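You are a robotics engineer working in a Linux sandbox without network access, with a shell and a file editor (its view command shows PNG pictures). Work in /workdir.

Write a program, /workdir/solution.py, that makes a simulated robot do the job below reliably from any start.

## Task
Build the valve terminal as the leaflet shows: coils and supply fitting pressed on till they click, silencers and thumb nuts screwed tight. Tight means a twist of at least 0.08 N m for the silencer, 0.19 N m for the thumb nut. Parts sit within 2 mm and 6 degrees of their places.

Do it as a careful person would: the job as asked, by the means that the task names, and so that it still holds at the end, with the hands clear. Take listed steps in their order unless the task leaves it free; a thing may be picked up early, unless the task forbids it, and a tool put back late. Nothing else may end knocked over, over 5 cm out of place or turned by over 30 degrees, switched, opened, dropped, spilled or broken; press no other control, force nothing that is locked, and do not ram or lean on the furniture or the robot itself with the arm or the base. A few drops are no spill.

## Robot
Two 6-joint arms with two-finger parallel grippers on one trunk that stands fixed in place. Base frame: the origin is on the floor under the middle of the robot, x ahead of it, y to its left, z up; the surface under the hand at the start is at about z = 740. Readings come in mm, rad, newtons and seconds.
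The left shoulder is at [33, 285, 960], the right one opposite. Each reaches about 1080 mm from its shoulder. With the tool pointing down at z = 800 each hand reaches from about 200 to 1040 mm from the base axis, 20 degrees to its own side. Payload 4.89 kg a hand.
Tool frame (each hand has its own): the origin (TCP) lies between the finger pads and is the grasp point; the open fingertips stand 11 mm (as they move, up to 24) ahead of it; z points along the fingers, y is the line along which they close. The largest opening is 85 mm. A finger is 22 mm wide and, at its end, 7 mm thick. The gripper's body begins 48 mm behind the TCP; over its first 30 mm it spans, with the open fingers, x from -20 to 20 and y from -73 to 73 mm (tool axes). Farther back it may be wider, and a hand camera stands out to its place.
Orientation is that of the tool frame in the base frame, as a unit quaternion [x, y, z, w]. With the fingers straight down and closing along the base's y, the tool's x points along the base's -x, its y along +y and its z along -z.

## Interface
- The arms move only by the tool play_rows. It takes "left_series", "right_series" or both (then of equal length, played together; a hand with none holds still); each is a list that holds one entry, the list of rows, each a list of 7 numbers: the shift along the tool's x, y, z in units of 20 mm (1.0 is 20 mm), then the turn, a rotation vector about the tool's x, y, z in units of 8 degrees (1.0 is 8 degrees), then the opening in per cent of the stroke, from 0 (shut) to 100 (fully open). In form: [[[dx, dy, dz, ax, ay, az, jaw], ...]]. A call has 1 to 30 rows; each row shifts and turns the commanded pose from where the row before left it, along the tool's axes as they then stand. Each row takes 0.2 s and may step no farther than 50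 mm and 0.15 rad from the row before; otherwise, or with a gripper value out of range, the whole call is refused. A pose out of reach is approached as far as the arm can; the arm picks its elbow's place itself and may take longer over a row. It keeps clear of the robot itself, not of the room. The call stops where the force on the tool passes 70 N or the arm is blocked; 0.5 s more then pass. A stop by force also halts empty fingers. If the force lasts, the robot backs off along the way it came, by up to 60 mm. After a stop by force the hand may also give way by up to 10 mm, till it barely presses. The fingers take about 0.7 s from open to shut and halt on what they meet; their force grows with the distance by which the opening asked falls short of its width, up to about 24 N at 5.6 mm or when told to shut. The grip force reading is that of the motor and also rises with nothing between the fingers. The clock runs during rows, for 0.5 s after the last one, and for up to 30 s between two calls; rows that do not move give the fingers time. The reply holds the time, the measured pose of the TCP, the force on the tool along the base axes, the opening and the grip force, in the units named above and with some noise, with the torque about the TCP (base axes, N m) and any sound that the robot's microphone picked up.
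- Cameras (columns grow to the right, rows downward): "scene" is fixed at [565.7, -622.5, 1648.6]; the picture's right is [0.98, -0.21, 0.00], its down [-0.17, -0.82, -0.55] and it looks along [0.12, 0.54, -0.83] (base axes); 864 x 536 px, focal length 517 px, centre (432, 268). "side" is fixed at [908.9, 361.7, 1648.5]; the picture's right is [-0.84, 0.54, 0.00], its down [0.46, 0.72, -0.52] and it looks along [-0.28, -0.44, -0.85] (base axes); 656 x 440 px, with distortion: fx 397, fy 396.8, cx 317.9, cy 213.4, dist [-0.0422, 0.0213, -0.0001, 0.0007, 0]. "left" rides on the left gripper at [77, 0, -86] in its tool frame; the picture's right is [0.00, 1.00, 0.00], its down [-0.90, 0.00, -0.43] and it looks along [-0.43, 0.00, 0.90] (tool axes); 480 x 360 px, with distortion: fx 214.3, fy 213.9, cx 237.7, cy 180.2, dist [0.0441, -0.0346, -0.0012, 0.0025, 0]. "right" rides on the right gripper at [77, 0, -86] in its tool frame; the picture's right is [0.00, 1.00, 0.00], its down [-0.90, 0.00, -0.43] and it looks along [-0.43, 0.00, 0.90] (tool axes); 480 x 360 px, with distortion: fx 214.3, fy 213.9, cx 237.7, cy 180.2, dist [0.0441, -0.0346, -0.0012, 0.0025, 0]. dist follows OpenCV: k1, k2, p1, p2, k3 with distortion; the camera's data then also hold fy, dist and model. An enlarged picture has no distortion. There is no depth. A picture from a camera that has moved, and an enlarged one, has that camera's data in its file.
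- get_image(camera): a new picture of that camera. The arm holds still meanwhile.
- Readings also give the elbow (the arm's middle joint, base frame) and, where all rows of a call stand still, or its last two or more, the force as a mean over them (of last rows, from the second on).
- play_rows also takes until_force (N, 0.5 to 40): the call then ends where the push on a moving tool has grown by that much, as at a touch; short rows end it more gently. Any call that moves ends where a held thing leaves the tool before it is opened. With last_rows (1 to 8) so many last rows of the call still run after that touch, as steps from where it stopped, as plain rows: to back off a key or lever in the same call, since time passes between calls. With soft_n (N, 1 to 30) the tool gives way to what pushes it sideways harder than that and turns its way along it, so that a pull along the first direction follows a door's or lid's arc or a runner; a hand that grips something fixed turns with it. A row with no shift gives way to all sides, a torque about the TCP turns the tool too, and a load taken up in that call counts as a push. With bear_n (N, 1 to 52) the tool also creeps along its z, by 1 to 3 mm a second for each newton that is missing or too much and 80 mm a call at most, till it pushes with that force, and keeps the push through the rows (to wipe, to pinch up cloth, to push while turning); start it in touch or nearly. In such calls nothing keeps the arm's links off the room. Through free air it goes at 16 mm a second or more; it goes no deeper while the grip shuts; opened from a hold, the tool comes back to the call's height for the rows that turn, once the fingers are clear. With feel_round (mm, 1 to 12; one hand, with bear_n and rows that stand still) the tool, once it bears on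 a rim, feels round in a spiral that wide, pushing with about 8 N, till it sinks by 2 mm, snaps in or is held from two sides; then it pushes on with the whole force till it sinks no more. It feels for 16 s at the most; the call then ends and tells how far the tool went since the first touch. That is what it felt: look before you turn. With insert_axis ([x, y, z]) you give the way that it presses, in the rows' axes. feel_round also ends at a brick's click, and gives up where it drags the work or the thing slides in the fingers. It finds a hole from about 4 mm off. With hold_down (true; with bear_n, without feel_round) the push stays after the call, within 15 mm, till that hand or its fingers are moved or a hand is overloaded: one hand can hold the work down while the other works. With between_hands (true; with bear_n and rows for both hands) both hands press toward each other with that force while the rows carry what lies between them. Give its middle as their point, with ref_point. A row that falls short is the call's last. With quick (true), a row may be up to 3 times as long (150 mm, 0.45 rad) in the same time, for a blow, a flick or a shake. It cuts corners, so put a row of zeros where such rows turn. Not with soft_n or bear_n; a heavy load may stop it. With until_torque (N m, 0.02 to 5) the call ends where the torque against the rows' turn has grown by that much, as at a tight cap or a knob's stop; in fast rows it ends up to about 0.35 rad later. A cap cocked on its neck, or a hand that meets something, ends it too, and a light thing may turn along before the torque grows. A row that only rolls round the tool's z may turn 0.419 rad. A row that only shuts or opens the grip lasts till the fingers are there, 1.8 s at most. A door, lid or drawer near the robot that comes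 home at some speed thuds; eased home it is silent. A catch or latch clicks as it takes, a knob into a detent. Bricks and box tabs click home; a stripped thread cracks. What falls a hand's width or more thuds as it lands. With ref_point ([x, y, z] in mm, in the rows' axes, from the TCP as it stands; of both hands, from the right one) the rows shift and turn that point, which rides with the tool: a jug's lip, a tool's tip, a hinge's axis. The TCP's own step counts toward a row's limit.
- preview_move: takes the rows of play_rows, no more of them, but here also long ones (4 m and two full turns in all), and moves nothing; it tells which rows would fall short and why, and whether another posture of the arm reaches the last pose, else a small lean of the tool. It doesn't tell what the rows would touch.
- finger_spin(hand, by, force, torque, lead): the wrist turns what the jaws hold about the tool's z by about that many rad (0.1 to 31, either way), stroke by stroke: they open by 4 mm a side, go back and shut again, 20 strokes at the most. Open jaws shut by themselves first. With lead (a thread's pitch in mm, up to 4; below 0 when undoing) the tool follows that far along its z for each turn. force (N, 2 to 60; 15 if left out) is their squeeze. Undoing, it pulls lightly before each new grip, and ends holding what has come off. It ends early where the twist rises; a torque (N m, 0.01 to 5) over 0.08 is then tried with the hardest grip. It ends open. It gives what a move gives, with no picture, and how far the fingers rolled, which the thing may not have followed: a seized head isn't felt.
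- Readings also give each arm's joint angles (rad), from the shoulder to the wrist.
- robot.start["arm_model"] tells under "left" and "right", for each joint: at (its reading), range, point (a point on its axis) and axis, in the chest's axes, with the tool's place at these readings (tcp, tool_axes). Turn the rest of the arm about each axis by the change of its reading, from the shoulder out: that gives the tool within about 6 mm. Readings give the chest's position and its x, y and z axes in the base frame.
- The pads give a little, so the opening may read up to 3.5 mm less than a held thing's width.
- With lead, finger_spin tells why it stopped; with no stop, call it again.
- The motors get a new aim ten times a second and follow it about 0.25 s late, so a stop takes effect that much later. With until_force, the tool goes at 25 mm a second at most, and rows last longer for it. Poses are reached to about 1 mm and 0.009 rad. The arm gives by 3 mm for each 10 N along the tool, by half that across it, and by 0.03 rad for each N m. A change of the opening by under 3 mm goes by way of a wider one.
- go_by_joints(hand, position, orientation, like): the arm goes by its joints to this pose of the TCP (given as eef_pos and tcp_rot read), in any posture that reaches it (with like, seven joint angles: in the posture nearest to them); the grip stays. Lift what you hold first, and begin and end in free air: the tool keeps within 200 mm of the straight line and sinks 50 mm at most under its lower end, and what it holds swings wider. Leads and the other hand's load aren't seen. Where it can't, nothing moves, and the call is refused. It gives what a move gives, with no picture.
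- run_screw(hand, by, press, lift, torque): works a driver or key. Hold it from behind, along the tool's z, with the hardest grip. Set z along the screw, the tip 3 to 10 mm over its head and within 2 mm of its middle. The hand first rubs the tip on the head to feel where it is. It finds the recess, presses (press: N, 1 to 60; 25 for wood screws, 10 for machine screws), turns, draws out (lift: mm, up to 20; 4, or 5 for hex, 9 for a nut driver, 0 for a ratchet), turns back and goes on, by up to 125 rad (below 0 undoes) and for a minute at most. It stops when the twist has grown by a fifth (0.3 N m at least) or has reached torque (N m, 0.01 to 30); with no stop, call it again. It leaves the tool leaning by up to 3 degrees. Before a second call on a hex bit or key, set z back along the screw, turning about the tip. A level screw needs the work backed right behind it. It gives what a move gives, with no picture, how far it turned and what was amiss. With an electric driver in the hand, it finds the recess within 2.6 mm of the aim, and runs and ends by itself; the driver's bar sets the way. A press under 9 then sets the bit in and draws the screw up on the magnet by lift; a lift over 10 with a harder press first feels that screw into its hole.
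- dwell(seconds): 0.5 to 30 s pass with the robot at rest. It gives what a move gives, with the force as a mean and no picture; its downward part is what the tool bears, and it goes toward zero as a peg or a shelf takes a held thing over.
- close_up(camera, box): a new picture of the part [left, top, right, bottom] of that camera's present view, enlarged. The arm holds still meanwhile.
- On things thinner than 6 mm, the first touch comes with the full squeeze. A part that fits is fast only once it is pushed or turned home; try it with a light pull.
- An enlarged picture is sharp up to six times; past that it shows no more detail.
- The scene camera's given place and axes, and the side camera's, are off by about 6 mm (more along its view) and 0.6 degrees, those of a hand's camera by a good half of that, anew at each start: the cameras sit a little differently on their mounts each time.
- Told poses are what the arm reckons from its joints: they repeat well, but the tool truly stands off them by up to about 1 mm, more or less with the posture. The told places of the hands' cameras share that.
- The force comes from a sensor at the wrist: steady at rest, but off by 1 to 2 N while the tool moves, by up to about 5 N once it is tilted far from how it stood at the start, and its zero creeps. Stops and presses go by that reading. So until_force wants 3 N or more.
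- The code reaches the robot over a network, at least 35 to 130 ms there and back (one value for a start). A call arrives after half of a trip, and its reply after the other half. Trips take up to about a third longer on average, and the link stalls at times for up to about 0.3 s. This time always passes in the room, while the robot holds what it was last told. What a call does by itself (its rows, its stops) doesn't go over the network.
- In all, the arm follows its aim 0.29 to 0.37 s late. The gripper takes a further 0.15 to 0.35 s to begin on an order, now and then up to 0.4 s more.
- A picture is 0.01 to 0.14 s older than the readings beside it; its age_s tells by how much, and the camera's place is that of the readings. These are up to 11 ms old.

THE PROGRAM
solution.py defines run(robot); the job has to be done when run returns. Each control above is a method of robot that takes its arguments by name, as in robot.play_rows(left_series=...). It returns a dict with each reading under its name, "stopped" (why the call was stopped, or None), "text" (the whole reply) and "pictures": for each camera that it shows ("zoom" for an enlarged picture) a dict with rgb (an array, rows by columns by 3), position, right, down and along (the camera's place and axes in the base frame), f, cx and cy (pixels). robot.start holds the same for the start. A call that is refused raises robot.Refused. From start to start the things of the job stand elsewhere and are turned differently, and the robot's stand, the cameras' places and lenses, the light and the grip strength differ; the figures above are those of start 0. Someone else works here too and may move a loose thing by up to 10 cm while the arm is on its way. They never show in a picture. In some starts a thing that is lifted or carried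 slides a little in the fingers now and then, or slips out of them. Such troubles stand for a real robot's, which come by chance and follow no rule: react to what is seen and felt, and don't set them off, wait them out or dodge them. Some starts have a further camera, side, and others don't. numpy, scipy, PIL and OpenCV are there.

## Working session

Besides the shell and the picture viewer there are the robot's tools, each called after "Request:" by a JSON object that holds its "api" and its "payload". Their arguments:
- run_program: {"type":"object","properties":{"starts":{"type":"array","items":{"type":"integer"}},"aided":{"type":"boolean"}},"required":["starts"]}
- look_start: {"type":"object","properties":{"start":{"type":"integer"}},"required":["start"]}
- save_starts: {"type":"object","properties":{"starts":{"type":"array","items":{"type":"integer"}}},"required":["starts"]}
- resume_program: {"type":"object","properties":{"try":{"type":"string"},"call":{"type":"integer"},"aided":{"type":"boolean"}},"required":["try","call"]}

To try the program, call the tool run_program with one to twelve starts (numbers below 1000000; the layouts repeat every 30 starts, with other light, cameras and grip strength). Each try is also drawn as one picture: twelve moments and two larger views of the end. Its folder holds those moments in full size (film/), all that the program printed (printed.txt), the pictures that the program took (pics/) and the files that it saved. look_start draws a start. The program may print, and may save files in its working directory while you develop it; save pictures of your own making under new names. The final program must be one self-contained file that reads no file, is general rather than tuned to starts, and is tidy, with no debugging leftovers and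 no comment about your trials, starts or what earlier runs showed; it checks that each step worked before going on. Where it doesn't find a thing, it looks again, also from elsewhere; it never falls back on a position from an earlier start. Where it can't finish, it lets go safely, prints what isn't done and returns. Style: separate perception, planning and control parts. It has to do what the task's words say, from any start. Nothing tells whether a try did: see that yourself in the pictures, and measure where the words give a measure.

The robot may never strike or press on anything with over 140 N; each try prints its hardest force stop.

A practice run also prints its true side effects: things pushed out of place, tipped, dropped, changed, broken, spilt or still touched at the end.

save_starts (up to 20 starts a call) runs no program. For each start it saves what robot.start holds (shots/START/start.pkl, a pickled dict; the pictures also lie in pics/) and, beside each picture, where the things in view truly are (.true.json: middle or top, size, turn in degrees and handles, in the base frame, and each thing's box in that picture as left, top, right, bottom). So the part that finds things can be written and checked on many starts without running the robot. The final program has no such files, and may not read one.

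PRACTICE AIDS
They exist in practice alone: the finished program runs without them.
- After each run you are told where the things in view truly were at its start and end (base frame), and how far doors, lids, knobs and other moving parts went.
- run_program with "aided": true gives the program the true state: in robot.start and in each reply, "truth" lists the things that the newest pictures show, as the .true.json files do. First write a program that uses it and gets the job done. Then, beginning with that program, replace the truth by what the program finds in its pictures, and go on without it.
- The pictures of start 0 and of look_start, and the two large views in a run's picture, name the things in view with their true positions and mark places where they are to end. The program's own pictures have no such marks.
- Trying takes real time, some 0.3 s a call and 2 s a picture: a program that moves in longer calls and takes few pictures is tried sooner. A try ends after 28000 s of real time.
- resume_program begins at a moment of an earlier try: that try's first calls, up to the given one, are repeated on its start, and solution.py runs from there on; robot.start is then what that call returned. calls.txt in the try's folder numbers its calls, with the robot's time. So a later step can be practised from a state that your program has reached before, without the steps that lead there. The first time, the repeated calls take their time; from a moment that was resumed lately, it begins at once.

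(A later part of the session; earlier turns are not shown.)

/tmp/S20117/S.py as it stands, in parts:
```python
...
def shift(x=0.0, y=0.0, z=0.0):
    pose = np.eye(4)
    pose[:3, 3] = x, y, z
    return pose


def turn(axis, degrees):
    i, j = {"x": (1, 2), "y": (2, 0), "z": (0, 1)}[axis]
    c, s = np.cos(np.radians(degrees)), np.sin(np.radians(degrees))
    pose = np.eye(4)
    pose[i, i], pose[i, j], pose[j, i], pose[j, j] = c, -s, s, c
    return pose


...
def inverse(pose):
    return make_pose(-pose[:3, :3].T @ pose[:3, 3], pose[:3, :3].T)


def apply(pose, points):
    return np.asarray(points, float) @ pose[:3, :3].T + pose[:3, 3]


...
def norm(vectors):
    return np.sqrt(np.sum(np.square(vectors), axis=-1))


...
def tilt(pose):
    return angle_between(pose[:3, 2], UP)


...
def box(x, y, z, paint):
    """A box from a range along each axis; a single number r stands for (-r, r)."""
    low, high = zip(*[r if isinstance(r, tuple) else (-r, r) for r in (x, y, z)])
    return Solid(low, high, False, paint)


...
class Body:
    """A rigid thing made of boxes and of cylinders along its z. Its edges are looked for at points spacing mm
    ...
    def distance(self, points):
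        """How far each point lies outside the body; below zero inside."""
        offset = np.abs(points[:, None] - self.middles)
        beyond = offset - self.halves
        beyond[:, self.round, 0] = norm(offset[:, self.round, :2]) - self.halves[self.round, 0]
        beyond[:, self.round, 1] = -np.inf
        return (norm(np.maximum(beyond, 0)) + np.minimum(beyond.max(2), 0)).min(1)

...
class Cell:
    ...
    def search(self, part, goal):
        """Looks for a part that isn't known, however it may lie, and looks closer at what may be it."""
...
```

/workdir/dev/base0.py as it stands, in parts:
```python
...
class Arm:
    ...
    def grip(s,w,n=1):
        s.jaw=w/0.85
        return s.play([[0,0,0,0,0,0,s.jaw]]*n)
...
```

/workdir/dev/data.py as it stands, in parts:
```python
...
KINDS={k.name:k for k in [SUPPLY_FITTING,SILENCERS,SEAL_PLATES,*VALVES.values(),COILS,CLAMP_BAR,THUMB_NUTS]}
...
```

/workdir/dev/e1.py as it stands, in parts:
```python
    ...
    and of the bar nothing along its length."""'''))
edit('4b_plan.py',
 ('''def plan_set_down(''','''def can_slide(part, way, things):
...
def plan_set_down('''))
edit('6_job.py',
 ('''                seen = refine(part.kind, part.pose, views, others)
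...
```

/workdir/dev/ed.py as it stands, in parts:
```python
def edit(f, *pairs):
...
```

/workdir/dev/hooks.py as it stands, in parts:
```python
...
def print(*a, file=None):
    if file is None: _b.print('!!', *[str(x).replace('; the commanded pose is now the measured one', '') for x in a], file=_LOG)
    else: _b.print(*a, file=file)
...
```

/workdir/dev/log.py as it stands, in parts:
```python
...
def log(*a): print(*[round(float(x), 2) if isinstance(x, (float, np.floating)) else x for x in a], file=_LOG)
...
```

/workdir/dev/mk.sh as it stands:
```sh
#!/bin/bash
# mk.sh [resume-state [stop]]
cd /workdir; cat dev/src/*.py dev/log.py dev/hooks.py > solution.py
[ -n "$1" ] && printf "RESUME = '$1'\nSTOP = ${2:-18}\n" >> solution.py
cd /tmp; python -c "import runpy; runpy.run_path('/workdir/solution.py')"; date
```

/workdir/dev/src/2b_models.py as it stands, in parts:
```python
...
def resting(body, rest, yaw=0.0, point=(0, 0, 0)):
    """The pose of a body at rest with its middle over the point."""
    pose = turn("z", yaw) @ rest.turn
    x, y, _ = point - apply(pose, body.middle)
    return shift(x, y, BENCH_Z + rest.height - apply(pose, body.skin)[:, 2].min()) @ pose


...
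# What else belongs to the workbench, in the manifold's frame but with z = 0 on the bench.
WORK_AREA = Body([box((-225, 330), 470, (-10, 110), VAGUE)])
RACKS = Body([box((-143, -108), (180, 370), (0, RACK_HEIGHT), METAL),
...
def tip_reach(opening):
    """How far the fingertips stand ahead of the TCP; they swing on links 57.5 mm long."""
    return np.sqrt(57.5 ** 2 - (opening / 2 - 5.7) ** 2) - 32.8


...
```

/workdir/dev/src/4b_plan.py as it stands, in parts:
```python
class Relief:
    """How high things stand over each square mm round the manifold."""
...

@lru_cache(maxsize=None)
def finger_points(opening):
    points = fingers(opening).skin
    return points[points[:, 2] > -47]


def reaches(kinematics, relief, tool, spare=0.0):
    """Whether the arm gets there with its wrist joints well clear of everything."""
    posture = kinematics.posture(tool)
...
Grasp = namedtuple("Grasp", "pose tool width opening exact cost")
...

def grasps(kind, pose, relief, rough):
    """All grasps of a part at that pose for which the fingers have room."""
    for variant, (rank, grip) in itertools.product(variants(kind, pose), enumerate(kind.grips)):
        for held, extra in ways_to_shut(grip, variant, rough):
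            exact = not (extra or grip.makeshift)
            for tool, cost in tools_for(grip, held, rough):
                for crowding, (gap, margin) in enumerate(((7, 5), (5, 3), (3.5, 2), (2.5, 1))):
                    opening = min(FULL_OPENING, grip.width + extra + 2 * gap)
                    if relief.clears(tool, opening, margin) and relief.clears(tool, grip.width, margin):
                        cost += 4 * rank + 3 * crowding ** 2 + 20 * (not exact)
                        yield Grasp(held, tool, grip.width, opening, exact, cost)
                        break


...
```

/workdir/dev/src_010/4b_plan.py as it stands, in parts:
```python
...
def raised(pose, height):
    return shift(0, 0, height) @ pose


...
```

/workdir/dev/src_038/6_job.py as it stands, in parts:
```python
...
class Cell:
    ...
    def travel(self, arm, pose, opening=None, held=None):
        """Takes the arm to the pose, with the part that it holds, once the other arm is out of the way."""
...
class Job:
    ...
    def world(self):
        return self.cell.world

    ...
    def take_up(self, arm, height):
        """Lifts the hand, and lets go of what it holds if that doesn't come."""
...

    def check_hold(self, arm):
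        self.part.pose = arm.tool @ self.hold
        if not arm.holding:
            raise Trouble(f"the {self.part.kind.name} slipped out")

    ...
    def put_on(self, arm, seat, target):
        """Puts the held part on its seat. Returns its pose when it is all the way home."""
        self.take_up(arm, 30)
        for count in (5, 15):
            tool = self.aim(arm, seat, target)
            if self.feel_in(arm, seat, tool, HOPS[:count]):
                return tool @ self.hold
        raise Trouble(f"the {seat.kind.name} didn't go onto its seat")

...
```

```bash
cd /workdir; sed -n 1,62p runs/047_start1028/log.txt | cut -c1-150; awk '/== call 94 /,/review d20/' runs/047_start1028/log.txt | cut -c1-250; cat dev/src/4a_reach.py
```

```text
   #1 750s l 15  [761.1 402.9 808.1] F [-0.6  0.6  0.4] Tz 0.0 w 85.2 
look d1 blue valve[766. 416. 748.]t90s0.58 moved [-0.1 -0.1 -1.4  0.   4.1  0.4] True
   #3 754s l 8  [765.  405.1 816.5] F [-0.6  0.5 -0.1] Tz -0.01 w 85.2 
look d2 blue valve[766. 416. 749.]t90s0.78 moved [ 0.3  0.2  0.5  0.  -0.2  0.2] True
pick blue valve left relay to [827. 293. 740.] tilt 0 w 79 85.0 lean 30 cost 69 
   #5 756s l 4  [764.9 405.1 811.4] F [-0.3  0.8  1.2] Tz -0.01 w 85.2 
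   #6 759s l 8 {'until_force': 8} [765.5 404.5 786.8] F [-0.1  0.5  0.3] Tz 0.03 w 85.2 
   #7 762s l 10 {'until_force': 5} [765.5 404.5 765.6] F [-1.1  1.3  0.7] Tz -0.04 w 85.2 stopped in row 10: FORCE
!! Trouble: the fingers met something beside the blue valve
   #8 764s l 5 {'until_force': 25} [766.5 404.8 805. ] F [-0.4  1.   0. ] Tz -0.05 w 85.2 
   #9 768s l 14  [773.1 396.2 926.8] F [-0.1  0.6  0.1] Tz -0.02 w 85.2 
   #11 772s l 18  [772.9 413.4 925.3] F [-1.7  0.1  0.5] Tz 0.0 w 85.2 
review d3 [766. 404.] 2 1s
== call 12 built 7 sim 772s real 54s cpu 16s
   #13 777s l 10  [765.  404.8 817.2] F [-0.3  1.1  0.7] Tz -0.02 w 85.2 
look d4 blue valve[766. 416. 749.]t90s0.78 moved [-0.  -0.   0.   0.2  0.   0.2] True
pick blue valve left relay to [827. 293. 740.] tilt 0 w 79 84.0 lean 30 cost 69 
   #15 780s l 4  [765.2 405.  805.7] F [-0.4  1.3  0.3] Tz -0.04 w 85.2 
   #16 782s l 7 {'until_force': 8} [766.  404.7 781.7] F [-1.1  0.9  0.7] Tz -0.03 w 85.2 
   #17 784s l 10 {'until_force': 5} [765.8 404.5 765.1] F [-0.7  1.4  0.7] Tz -0.05 w 85.2 stopped in row 10: FORCE
!! Trouble: the fingers met something beside the blue valve
   #18 787s l 5 {'until_force': 25} [765.7 404.5 805.1] F [-0.7  1.3  0.1] Tz -0.06 w 85.2 
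   #19 790s l 14  [774.2 396.  925.6] F [-0.5 -0.1  0.6] Tz -0.02 w 85.2 
   #21 795s l 18  [773.2 413.5 925.7] F [-1.   0.1  0.8] Tz 0.0 w 85.2 
review d5 [766. 404.] 2 1s
== call 22 built 7 sim 795s real 80s cpu 19s
   #23 800s l 10  [765.9 404.5 817.2] F [-0.7  1.4  0.5] Tz -0.06 w 85.2 
look d6 blue valve[766. 416. 749.]t90s0.73 moved [ 0.2  0.3 -0.2 -0.1 -0.1 -0.4] True
pick blue valve left relay to [827. 293. 740.] tilt 0 w 79 85.0 lean 30 cost 81 
   #25 802s l 4  [766.  405.9 811.2] F [0.  1.3 0.7] Tz -0.03 w 85.2 
   #26 804s l 8 {'until_force': 8} [765.4 405.3 786.1] F [-0.4  1.   1.4] Tz -0.01 w 85.2 
   #27 805s l 2  [765.3 405.2 787. ] F [-0.3  0.7  0.4] Tz -0.01 w 85.2 
   #28 808s l 11 {'until_force': 5} [766.1 405.3 765.8] F [-0.2  0.1  1.6] Tz -0.01 w 85.2 stopped in row 11: FORCE
!! Trouble: the fingers met something beside the blue valve
   #29 811s l 5 {'until_force': 25} [765.8 405.5 805.6] F [-0.7  1.5 -0.2] Tz -0.09 w 85.2 
   #30 815s l 14  [773.  396.9 926.5] F [-0.7  0.   0.8] Tz -0.02 w 85.2 
   #32 819s l 18  [773.8 414.5 926.4] F [-0.9  0.3  0.5] Tz -0.01 w 85.2 
review d7 [766. 405.] 2 1s
== call 33 built 7 sim 819s real 106s cpu 22s
   #34 824s l 10  [765.4 405.5 812. ] F [-0.8  0.7  0.8] Tz 0.0 w 85.2 
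look d8 blue valve[767. 416. 749.]t90s0.78 moved [ 0.4 -0.1  0.5 -0.1 -0.   0.1] True
pick blue valve left relay to [827. 293. 740.] tilt 0 w 79 85.0 lean 30 cost 66 
   #36 826s l 4  [766.2 404.4 805.1] F [-0.8  0.9  0.4] Tz -0.04 w 85.2 
   #37 828s l 7 {'until_force': 8} [766.2 405.5 783.1] F [-0.6  1.   0.9] Tz -0.02 w 85.2 
   #38 830s l 2  [765.2 405.5 781.8] F [-0.1  1.1  0.4] Tz 0.0 w 85.2 
   #39 831s l 2  [766.1 404.4 781.9] F [0.  0.5 0.9] Tz 0.03 w 85.2 
   #40 832s l 2  [766.3 405.6 781.8] F [-0.1  1.   0.8] Tz -0.02 w 85.2 
   #41 834s l 10 {'until_force': 5} [766.9 405.7 766.2] F [-0.5  0.4  1.8] Tz 0.0 w 85.2 stopped in row 9: FORCE
!! Trouble: the fingers met something beside the blue valve
   #42 837s l 5 {'until_force': 25} [766.5 406.  805.9] F [-0.7  0.4  0.3] Tz 0.0 w 85.2 
   #43 840s l 14  [773.3 396.  925.7] F [-1.1  0.2  0.2] Tz -0.01 w 85.2 
   #45 845s l 18  [775.  414.9 925.8] F [-0.6 -0.2  1. ] Tz 0.01 w 85.2 
review d9 [767. 406.] 2 1s
== call 46 built 7 sim 845s real 132s cpu 25s
   #47 850s l 10  [760.3 403.  818.2] F [-0.1  0.7  1.1] Tz 0.0 w 85.2 
look d10 blue valve[766. 416. 749.]t90s0.79 moved [-0.3  0.2 -0.2  0.1  0.  -0.2] True
pick blue valve left relay to [668. 349. 740.] tilt 0 w 79 84.0 lean 30 cost 78 
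   #49 852s l 4  [760.3 402.9 810.7] F [-0.5  0.2 -0.1] Tz 0.03 w 85.2 
   #50 854s l 7 {'until_force': 8} [759.6 403.8 786.8] F [-0.7  0.6  0.4] Tz -0.01 w 85.2 
   #51 855s l 2  [760.1 402.8 786.9] F [-0.5  1.   0.3] Tz -0.01 w 85.2 
   #52 858s l 10 {'until_force': 5} [759.9 403.3 763.3] F [-0.4  0.8  0.7] Tz -0.01 w 85.2 
   #53 860s l 1  [759.8 403.2 763. ] F [0.4 0.7 2.2] Tz 0.01 w 79.6 
== call 94 built 8 sim 941s real 240s cpu 32s
   #95 945s l 6  [473.6 495.1 836.4] F [-0.4  0.3  0.4] Tz 0.0 w 45.2 
look d19 red valve[492. 514. 759.]t1s0.79 moved [ 1.   1.  -0.7  1.1 -0.6  0.1] True
pick red valve left final w 20 34.0 lean 1 cost 9 
   #97 947s l 4  [474.3 496.  817.6] F [ 0.  -0.1 -0.1] Tz 0.01 w 34.4 
   #98 949s l 5 {'until_force': 8} [474.4 496.1 805.8] F [-0.5  0.1  0.9] Tz 0.01 w 34.4 
   #99 952s l 11 {'until_force': 5} [474.5 496.1 780.5] F [-0.7 -0.1  1. ] Tz 0.01 w 34.4 
   #100 953s l 1  [474.5 496.1 780.4] F [-0.6  0.   0.6] Tz 0.0 w 20.0 
   #101 955s l 4 {'until_force': 25} [474.4 496.  810.4] F [-0.6 -0.1 -0.8] Tz -0.01 w 20.0 
   #102 959s l 16  [605.5 229.2 870.2] F [-0.3  0.2 -0.5] Tz -0.01 w 0.0 heard: thud, thud / stopped in row 14: the held thing left the tool; the commanded pose is now the measured one
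!! Trouble: the left hand didn't get to its place (stopped in row 14 (left hand): the held thing left the tool)
   #103 963s l 12  [636.4 227.7 925.9] F [-1.2 -1.1 -0.3] Tz -0.02 w 85.2 
   #105 967s l 18  [637.4 242.9 925.8] F [-0.8  0.2 -0.3] Tz -0.01 w 85.2 
review d20 [630. 234.] 2 1s
# ======================================================================
# PLANNING
# ======================================================================

Posture = namedtuple("Posture", "wrist forward sideways forearm_end stretch roll")


class Kinematics:
    """One arm with its elbow up: where its wrist is for a pose of the tool, and whether it reaches it."""

    def __init__(self, start, hand):
        model = start["arm_model"][hand]
        points, axes = np.array(model["point"]), np.array(model["axis"])
        self.base = np.array(start["chest position"]) + points[0]
        self.hand_length = (np.array(model["tcp"]) - points[5]) @ model["tool_axes"][2]
        self.wrist_length = abs((points[6] - points[5]) @ axes[5])
        self.offset = (points[5] - points[0]) @ axes[1]
        self.length = sum(norm(np.cross(points[b] - points[a], axes[1])) for a, b in ((1, 3), (3, 4)))
        self.roll_limit = np.degrees(model["range"][6][1])

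    def posture(self, tool):
        wrist = tool[:3, 3] - self.hand_length * tool[:3, 2]
        out = wrist - self.base
        bearing = np.arctan2(out[1], out[0]) - np.arcsin(np.clip(self.offset / norm(out[:2]), -1, 1))
        c, s, (x, y, z) = np.cos(bearing), np.sin(bearing), tool[:3, 2]
        sideways, forward = np.array([-s, c, 0]), unit(np.array([-z * c, -z * s, x * c + y * s]))
        end = wrist - self.wrist_length * forward - self.offset * sideways
        roll = np.degrees(np.arctan2(forward @ tool[:3, 1], -forward @ tool[:3, 0]))
        return Posture(wrist, forward, sideways, end, norm(end - self.base), roll)

    def spare(self, tool):
        """How many mm of reach are left at that pose; below zero if it can't be reached."""
        posture = self.posture(tool)
        at_trunk = norm((posture.forearm_end - self.base)[:2]) < 190 or norm(posture.forearm_end[:2]) < 350
        if at_trunk or abs(posture.roll) > self.roll_limit - 8 or abs(posture.sideways @ tool[:3, 2]) > 0.88:
            return -1.0
        return self.length - 3 - posture.stretch

    def pulled_in(self, tool):
        """The pose, moved level toward the shoulder as far as reach demands."""
        posture = self.posture(tool)
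        out = posture.forearm_end - self.base
        excess = norm(out[:2]) - np.sqrt((self.length - 2) ** 2 - out[2] ** 2)
        return shift(*(-max(0.0, excess) * unit(out[:2]))) @ tool

    def between(self, start, end, share):
        """A pose on the straight way, with the wrist rolling through the range that it has."""
        z = unit((1 - share) * start[:3, 2] + share * end[:3, 2])
        tool = make_pose((1 - share) * start[:3, 3] + share * end[:3, 3], np.c_[z, z, z])
        forward = self.posture(tool).forward
        tool[:3, :3] = np.c_[-forward, np.cross(forward, z), z]
        return tool @ turn("z", (1 - share) * self.posture(start).roll + share * self.posture(end).roll)

    def line(self, start, end, stride, degrees=7.0):
        """Poses from start to end, at most stride mm and so many degrees apart."""
        a, b = self.posture(start), self.posture(end)
        lean = angle_between(start[:3, 2], end[:3, 2])
        twist = b.roll - a.roll - wrapped(heading(b.sideways) - heading(a.sideways))
        count = int(max(norm(end[:3, 3] - start[:3, 3]) / stride, np.hypot(lean, twist) / degrees)) + 1
        return [self.between(start, end, (i + 1) / count) for i in range(count - 1)] + [end]
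```

View /workdir/runs/047_start1028/d002_look.jpg

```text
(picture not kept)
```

View /workdir/runs/047_start1028/film.png

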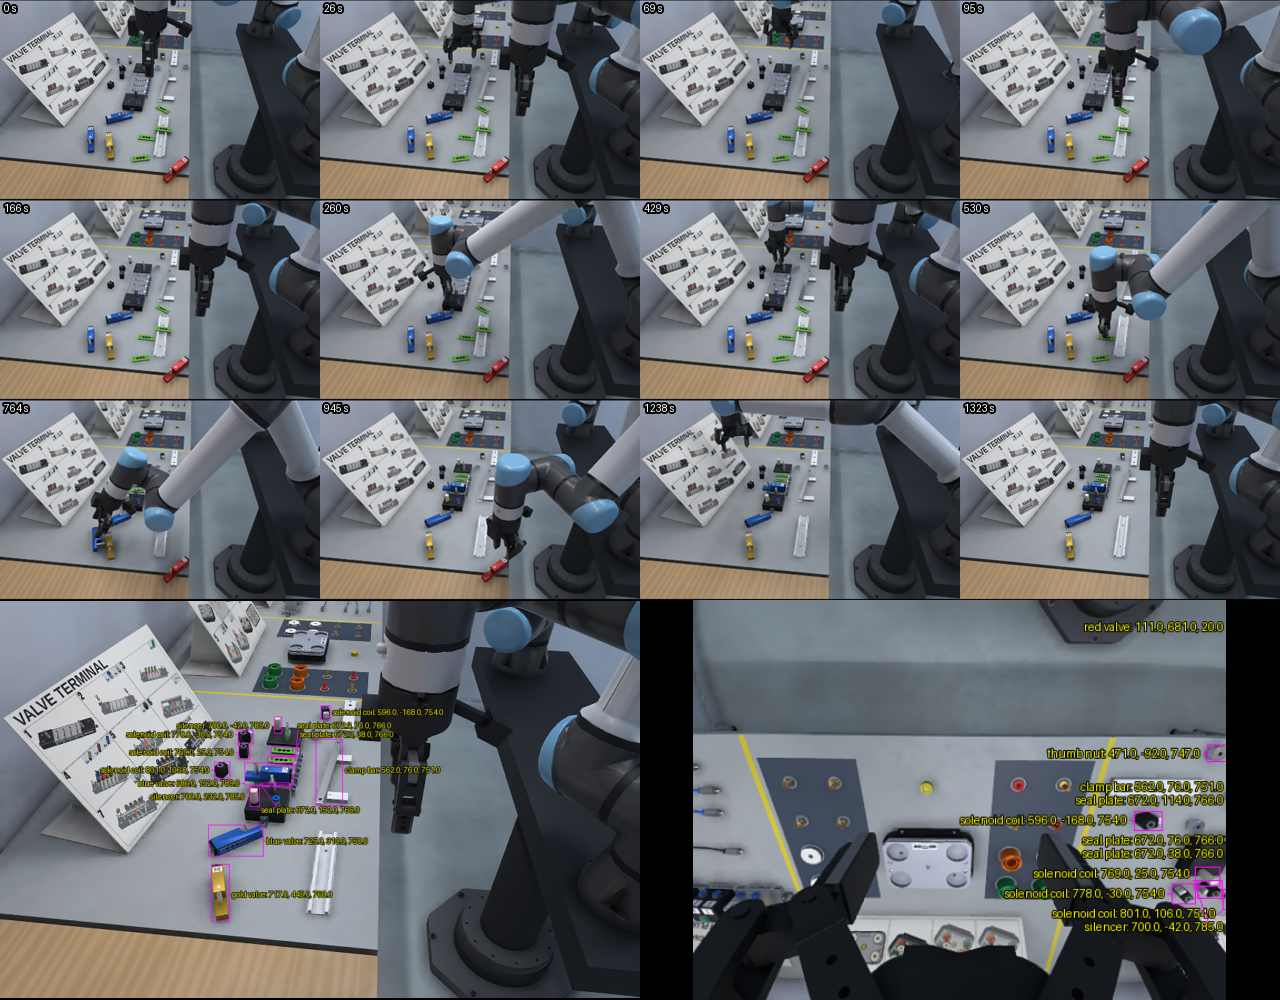

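```bash
cd /workdir; cat > /tmp/drops.py <<'E'
import glob,re,numpy as np
for f in sorted(glob.glob('/workdir/runs/0[2-4]*/log.txt')):
    L=open(f).read().split('\n')
    for i,l in enumerate(L):
        if l.startswith('   #') and 'held thing left' in l:
            pos=lambda l:np.array(re.search(r'\[([^\]]*)\] F',l)[1].split(),float)
            p=pos(l); q=pos(next(x for x in L[i-1::-1] if x.startswith('   #')))
            pk=next((x for x in L[i::-1] if x.startswith('pick')),None)
            if not pk or np.linalg.norm((p-q)[:2])<25: continue
            name=re.match(r'pick (.*?) (left|right)',pk)[1]; land=None
            for x in L[i+1:]:
                if x.startswith('=='): break
                m=re.findall(name+r'\[([^\]]*)\]t(\d+)s([\d.]+)',x)
                if m and float(m[-1][2])>.5: land=np.array(m[-1][0].split(),float),m[-1][1]
            print(f.split('/')[3],name,re.search(r'[lr] (\d+) ',l)[1],re.search(r'row (\d+)',l)[1],q.round(),p.round(),land and (land[0],land[1]),land and round(np.linalg.norm((land[0]-p)[:2])),re.findall('thud',l))
E
python /tmp/drops.py
```

```text
022_start71 coil 12 8 [778. -28. 810.] [760.  15. 870.] (array([746.,  10., 748.]), '93') 14 []
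022_start71 coil 6 6 [756.  13. 799.] [797.  10. 833.] (array([797.,  11., 754.]), '0') 1 []
022_start79 silencer 12 11 [777. 276. 818.] [829. 206. 842.] (array([843., 214., 748.]), '90') 16 []
022_start85 seal plate 8 8 [532. 126. 796.] [611.  -5. 820.] (array([560.,  32., 751.]), '18') 63 []
023_start103 seal plate 29 22 [725. 287. 789.] [757.  89. 850.] (array([732.,  94., 764.]), '56') 25 []
023_start105 coil 17 8 [ 878. -380.  810.] [ 867. -332.  869.] (array([ 875., -405.,  747.]), '90') 73 []
023_start95 seal plate 29 26 [596. 207. 803.] [702.  77. 850.] (array([630.,  42., 742.]), '0') 80 []
023_start95 seal plate 11 7 [629.  42. 791.] [661.  20. 815.] (array([647.,  16., 742.]), '2') 14 []
024_start138 seal plate 9 9 [570. 114. 791.] [672.  53. 851.] (array([603.,  41., 743.]), '1') 70 []
024_start138 coil 15 8 [ 791. -310.  810.] [ 780. -257.  868.] (array([ 750., -280.,  754.]), '0') 38 []
024_start138 coil 14 13 [ 744. -280.  809.] [720. -13. 868.] (array([798., -71., 750.]), '90') 97 ['thud']
026_start121 seal plate 11 10 [715. 198. 791.] [719.  38. 851.] (array([693.,  58., 770.]), '0') 33 []
026_start127 red valve 13 13 [596. 218. 812.] [622. -68. 873.] (array([628., 117., 749.]), '89') 185 ['thud']
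026_start156 coil 16 8 [ 611. -406.  809.] [ 628. -343.  869.] (array([ 623., -424.,  750.]), '90') 81 []
026_start158 seal plate 8 8 [687.  38. 852.] [774. -96. 867.] (array([745., -74., 742.]), '2') 36 []
026_start158 blue valve 21 9 [793. 413. 812.] [773. 366. 873.] (array([780., 400., 759.]), '0') 34 []
029_start181 clamp bar 9 8 [560. -64. 803.] [636. -60. 864.] (array([534., -57., 743.]), '0') 102 []
029_start183 blue valve 12 9 [867. 210. 812.] [832. 110. 872.] (array([863., 177., 748.]), '90') 74 []
029_start187 thumb nut 9 9 [ 690. -318.  799.] [ 620. -205.  859.] (array([ 709., -281.,  747.]), '0') 117 []
029_start188 silencer 10 10 [ 883. -133.  818.] [700. -42. 854.] (array([ 828., -106.,  748.]), '90') 143 []
029_start188 red valve 16 14 [480. 504. 811.] [622. 226. 870.] (array([553., 385., 769.]), '0') 173 []
029_start188 coil 18 18 [769.  30. 809.] [714.  38. 869.] (array([807., -29., 750.]), '90') 114 []
029_start189 thumb nut 10 8 [ 821. -120.  800.] [ 790. -115.  860.] (array([ 866., -160.,  747.]), '180') 88 []
029_start191 seal plate 12 12 [638. 384. 790.] [668. 139. 850.] (array([675., 167., 770.]), '0') 29 []
029_start192 gold valve 17 9 [768. 191. 804.] [784. 147. 866.] (array([635., 180., 763.]), '2') 152 []
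033_start197 seal plate 12 11 [638. 440. 802.] [732. 238. 850.] (array([724., 287., 742.]), '5') 50 []
033_start201 thumb nut 16 13 [ 607. -323.  799.] [651. -45. 860.] (array([ 624., -240.,  747.]), '180') 197 []
033_start202 blue valve 20 14 [789. 221. 810.] [756. 104. 870.] (array([777., 156., 758.]), '1') 56 ['thud']
033_start203 silencer 11 11 [ 852. -285.  818.] [849. -43. 853.] (array([ 850., -170.,  748.]), '90') 127 []
033_start203 coil 27 15 [942. 182. 810.] [910. 155. 868.] (array([923., 172., 754.]), '0') 21 []
033_start204 seal plate 10 10 [597. 186. 802.] [714.  13. 850.] (array([713.,  12., 770.]), '11') 2 []
033_start204 seal plate 15 12 [600. 299. 802.] [676.  49. 851.] (array([654., 217., 743.]), '3') 169 []
034_start206 seal plate 10 10 [694. 209. 790.] [806.  79. 851.] (array([755., 108., 741.]), '2') 59 []
034_start206 coil 30 9 [ 819. -311.  810.] [ 822. -285.  868.] (array([ 803., -195.,  750.]), '90') 92 []
034_start213 seal plate 14 9 [728. 251. 790.] [741. 160. 849.] (array([728., 251., 742.]), '0') 92 []
034_start228 seal plate 12 7 [520. 261. 800.] [563. 171. 824.] (array([576., 191., 750.]), '15') 24 []
034_start228 clamp bar 18 10 [ 579. -111.  802.] [564. -86. 856.] (array([573., -86., 747.]), '100') 9 []
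037_start216 blue valve 30 9 [676. 261. 812.] [677. 226. 871.] (array([647., 297., 749.]), '91') 77 []
037_start219 seal plate 10 10 [593. 243. 803.] [723.  51. 850.] (array([739.,  35., 765.]), '1') 22 []
037_start222 seal plate 12 8 [665. 203. 796.] [693. 160. 856.] (array([650., 183., 742.]), '1') 49 []
037_start223 gold valve 14 12 [826. 225. 811.] [792.  58. 871.] (array([805., 192., 749.]), '90') 134 []
037_start223 blue valve 19 11 [703.  96. 813.] [729.  39. 873.] (array([707.,  99., 759.]), '1') 63 []
037_start224 blue valve 18 12 [774. 345. 812.] [798. 200. 872.] (array([786., 286., 759.]), '2') 86 []
037_start225 coil 16 8 [ 898. -456.  810.] [ 881. -374.  866.] (array([ 902., -478.,  745.]), '88') 106 []
044_start1028 coil 21 14 [ 597. -173.  810.] [656. -13. 871.] (array([ 687., -100.,  754.]), '180') 92 []
044_start227 seal plate 11 9 [621. 258. 798.] [715. 133. 847.] (array([647., 257., 746.]), '3') 141 []
044_start227 coil 14 13 [ 692. -200.  809.] [779.  26. 871.] (array([ 686., -135.,  756.]), '90') 186 ['thud']
044_start241 seal plate 11 10 [716. 198. 790.] [720.  39. 851.] (array([714.,  64., 772.]), '3') 26 []
044_start241 seal plate 4 4 [747. -57. 814.] [723. -36. 816.] (array([728., -60., 765.]), '1') 24 []
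047_start1028 red valve 16 14 [474. 496. 810.] [606. 229. 870.] None None ['thud', 'thud']
```

```bash
cd /workdir/dev; export OMP_NUM_THREADS=1 OPENBLAS_NUM_THREADS=1; cat > tself.py <<'E'
from data import *
import time
R=Relief(shift(700,0,740),[])
print(len(finger_points(34)),(finger_points(34)[:,2]>tip_reach(34)-12).sum())
for k in KINDS.values():
    if k.name in('red valve','gold valve'): continue
    for rest in k.rests:
        pose=resting(k.body,rest,0,(700,0,0))
        for rough in (False,True):
            G=list(grasps(k,pose,R,rough)); C=Counter()
            for g in G:
                pts=finger_points(round(g.opening))
                d=k.body.distance(apply(inverse(pose)@g.tool,pts)).min()
                C[g.width,'ok' if d>.5 else 'HIT']+=1
            print(k.name,round(tilt(pose)),rough,len(G),{a:b for a,b in C.items() if (a[0],'HIT') in C})
E
timeout 300 python tself.py
```

```text
2296 218
supply fitting 0 False 576 {}
supply fitting 0 True 3456 {}
supply fitting 90 False 44 {}
supply fitting 90 True 276 {}
supply fitting 180 False 528 {}
supply fitting 180 True 3312 {}
silencer 0 False 1152 {}
silencer 0 True 6912 {}
silencer 90 False 66 {}
silencer 90 True 414 {}
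silencer 180 False 1152 {}
silencer 180 True 6912 {}
seal plate 0 False 176 {}
seal plate 0 True 792 {}
seal plate 0 False 192 {}
seal plate 0 True 864 {}
seal plate 19 False 126 {}
seal plate 19 True 746 {}
seal plate 42 False 44 {}
seal plate 42 True 852 {}
seal plate 90 False 186 {}
seal plate 90 True 972 {}
blue valve 0 False 96 {}
blue valve 0 True 576 {}
blue valve 90 False 70 {(79, 'ok'): 18, (79, 'HIT'): 4}
blue valve 90 True 420 {(79, 'ok'): 82, (79, 'HIT'): 50}
blue valve 90 False 70 {(79, 'HIT'): 4, (79, 'ok'): 18}
blue valve 90 True 420 {(79, 'HIT'): 50, (79, 'ok'): 82}
coil 0 False 48 {}
coil 0 True 576 {}
coil 90 False 48 {}
coil 90 True 570 {}
coil 90 False 48 {}
coil 90 True 570 {}
coil 90 False 48 {}
coil 90 True 288 {}
coil 90 False 48 {}
coil 90 True 288 {}
coil 180 False 46 {}
coil 180 True 570 {}
clamp bar 0 False 220 {}
clamp bar 0 True 660 {}
clamp bar 0 False 240 {}
clamp bar 0 True 720 {}
clamp bar 4 False 220 {}
clamp bar 4 True 660 {}
clamp bar 54 False 0 {}
clamp bar 54 True 828 {}
clamp bar 90 False 138 {}
clamp bar 90 True 828 {}
thumb nut 0 False 576 {}
thumb nut 0 True 3456 {}
thumb nut 90 False 48 {}
thumb nut 90 True 216 {}
thumb nut 180 False 528 {}
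thumb nut 180 True 3168 {}
```

```bash
cd /workdir/dev; export OMP_NUM_THREADS=1 OPENBLAS_NUM_THREADS=1; cat > tself2.py <<'E'
from data import *
R=Relief(shift(700,0,740),[]); k=KINDS['blue valve']
pose=resting(k.body,k.rests[1],0,(700,0,0))
for g in grasps(k,pose,R,False):
    if g.width==79:
        pts=apply(inverse(pose)@g.tool,finger_points(85)); d=k.body.distance(pts)
        print((inverse(pose)@g.tool)[:3,2].round(2),round(d.min(),1),pts[d.argmin()].round(1),finger_points(85)[d.argmin()].round(1))
E
timeout 300 python tself2.py | head -11
```

```text
[ 0.   -0.5  -0.87] 2.8 [48.2  0.1 27.1] [-3.7 42.5  7.6]
[ 0.   -0.64 -0.77] 1.9 [48.2  8.8 15.8] [11.  42.5 11.4]
[ 0.   -0.77 -0.64] 1.7 [48.2  6.4 15.5] [11.  42.5 11.4]
[ 0.   -0.87 -0.5 ] 1.8 [48.2  3.7 15.6] [11.  42.5 11.4]
[ 0.   -0.94 -0.34] 2.3 [48.2  0.8 16.2] [11.  42.5 11.4]
[ 0.   -0.98 -0.17] 2.8 [48.2  0.2 25. ] [ 3.7 42.5  7.6]
[ 0. -1.  0.] 2.8 [-36.8   6.1  25.8] [  3.7 -42.5   0.1]
[ 0.   -0.98  0.17] 2.8 [48.2  0.2 34. ] [-3.7 42.5  7.6]
[ 0.   -0.94  0.34] 2.1 [48.2 10.9 15.7] [11.  42.5 -7.4]
[ 0.   -0.87  0.5 ] 1.1 [48.2  8.9 14.9] [11.  42.5 -7.4]
[ 0.   -0.77  0.64] -0.4 [48.2  9.5 12.2] [ 11.   42.5 -11.1]
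```

```bash
cd /workdir/dev; export OMP_NUM_THREADS=1 OPENBLAS_NUM_THREADS=1; cat > e.py <<'E'
from ed import edit
edit('4b_plan.py',
('''def grasps(kind, pose, relief, rough):
''','''@lru_cache(maxsize=None)
def straddles(body, opening, tool):
    """Whether the open fingers keep off the body. tool: the entries of their pose in its frame."""
    return body.distance(apply(np.reshape(tool, (4, 4)), finger_points(opening))).min() > 0.5


def grasps(kind, pose, relief, rough):
'''),
('''                        cost += 4 * rank + 3 * crowding ** 2 + 20 * (not exact)
                        yield Grasp(held, tool, grip.width, opening, exact, cost)
''','''                        cost += 4 * rank + 3 * crowding ** 2 + 20 * (not exact)
                        if straddles(kind.body, round(opening), tuple((inverse(held) @ tool).round(2).flat)):
                            yield Grasp(held, tool, grip.width, opening, exact, cost)
'''))
edit('2b_models.py',
('''WORK_AREA = Body([box((-225, 330)''','''FRONT_EDGE = -225
WORK_AREA = Body([box((FRONT_EDGE, 330)'''))
edit('6_job.py',
('''    def check_hold(self, arm):
''','''    def pick_up(self, arm):
        """Lifts the grasped part a little, and brings it in from the bench's edge before it goes any higher."""
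        self.take_up(arm, 30)
        self.check_hold(arm)
        from_edge = apply(inverse(self.world.bench), self.part.middle)[0] - FRONT_EDGE
        if from_edge < 60:
            inward = shift(*(100 - from_edge) * self.world.bench[:3, 0])
            self.cell.travel(arm, inward @ raised(arm.aim, 18), held=self.part)

    def check_hold(self, arm):
'''),
('''        self.take_up(arm, 30)
        for count''','''        self.pick_up(arm)
        for count'''),
('''            self.take_up(arm, 30)
            self.set_down''','''            self.pick_up(arm)
            self.set_down'''))
E
python e.py; awk 'length>120' src/*.py; cat > tself3.py <<'E'
from data import *
import time
R=Relief(shift(700,0,740),[])
for k in KINDS.values():
    for rest in k.rests[:2]:
        pose=resting(k.body,rest,0,(700,0,0))@turn('x',.7)@turn('y',.4)
        for rough in (False,True):
            t=time.time(); G=list(grasps(k,pose,R,rough)); t1=time.time(); G=list(grasps(k,pose,R,rough))
            print(k.name,round(tilt(pose)),rough,len(G),f'{t1-t:.2f} {time.time()-t1:.2f}')
E
timeout 300 python tself3.py | grep -v -E "red|gold"
```

```text
supply fitting 1 False 576 0.26 0.19
supply fitting 1 True 3456 1.26 1.13
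supply fitting 90 False 44 0.07 0.02
supply fitting 90 True 276 0.32 0.10
silencer 1 False 1152 0.46 0.38
silencer 1 True 6978 2.50 2.27
silencer 90 False 66 0.12 0.03
silencer 90 True 414 0.57 0.16
seal plate 1 False 158 0.24 0.08
seal plate 1 True 702 0.72 0.37
seal plate 1 False 192 0.08 0.06
seal plate 1 True 864 0.31 0.27
blue valve 1 False 96 0.21 0.03
blue valve 1 True 576 1.00 0.18
blue valve 91 False 62 0.15 0.03
blue valve 91 True 358 0.77 0.15
coil 1 False 48 0.10 0.02
coil 1 True 576 1.08 0.19
coil 91 False 44 0.09 0.02
coil 91 True 558 1.07 0.19
clamp bar 1 False 184 0.18 0.10
clamp bar 1 True 546 0.45 0.29
clamp bar 1 False 240 0.09 0.08
clamp bar 1 True 720 0.25 0.23
thumb nut 1 False 554 0.23 0.20
thumb nut 1 True 3390 1.24 1.14
thumb nut 90 False 48 0.06 0.02
thumb nut 90 True 216 0.23 0.07
```

```bash
cd /workdir; cp -r dev/src dev/src_048; dev/mk.sh
```

```text
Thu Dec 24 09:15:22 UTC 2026
```

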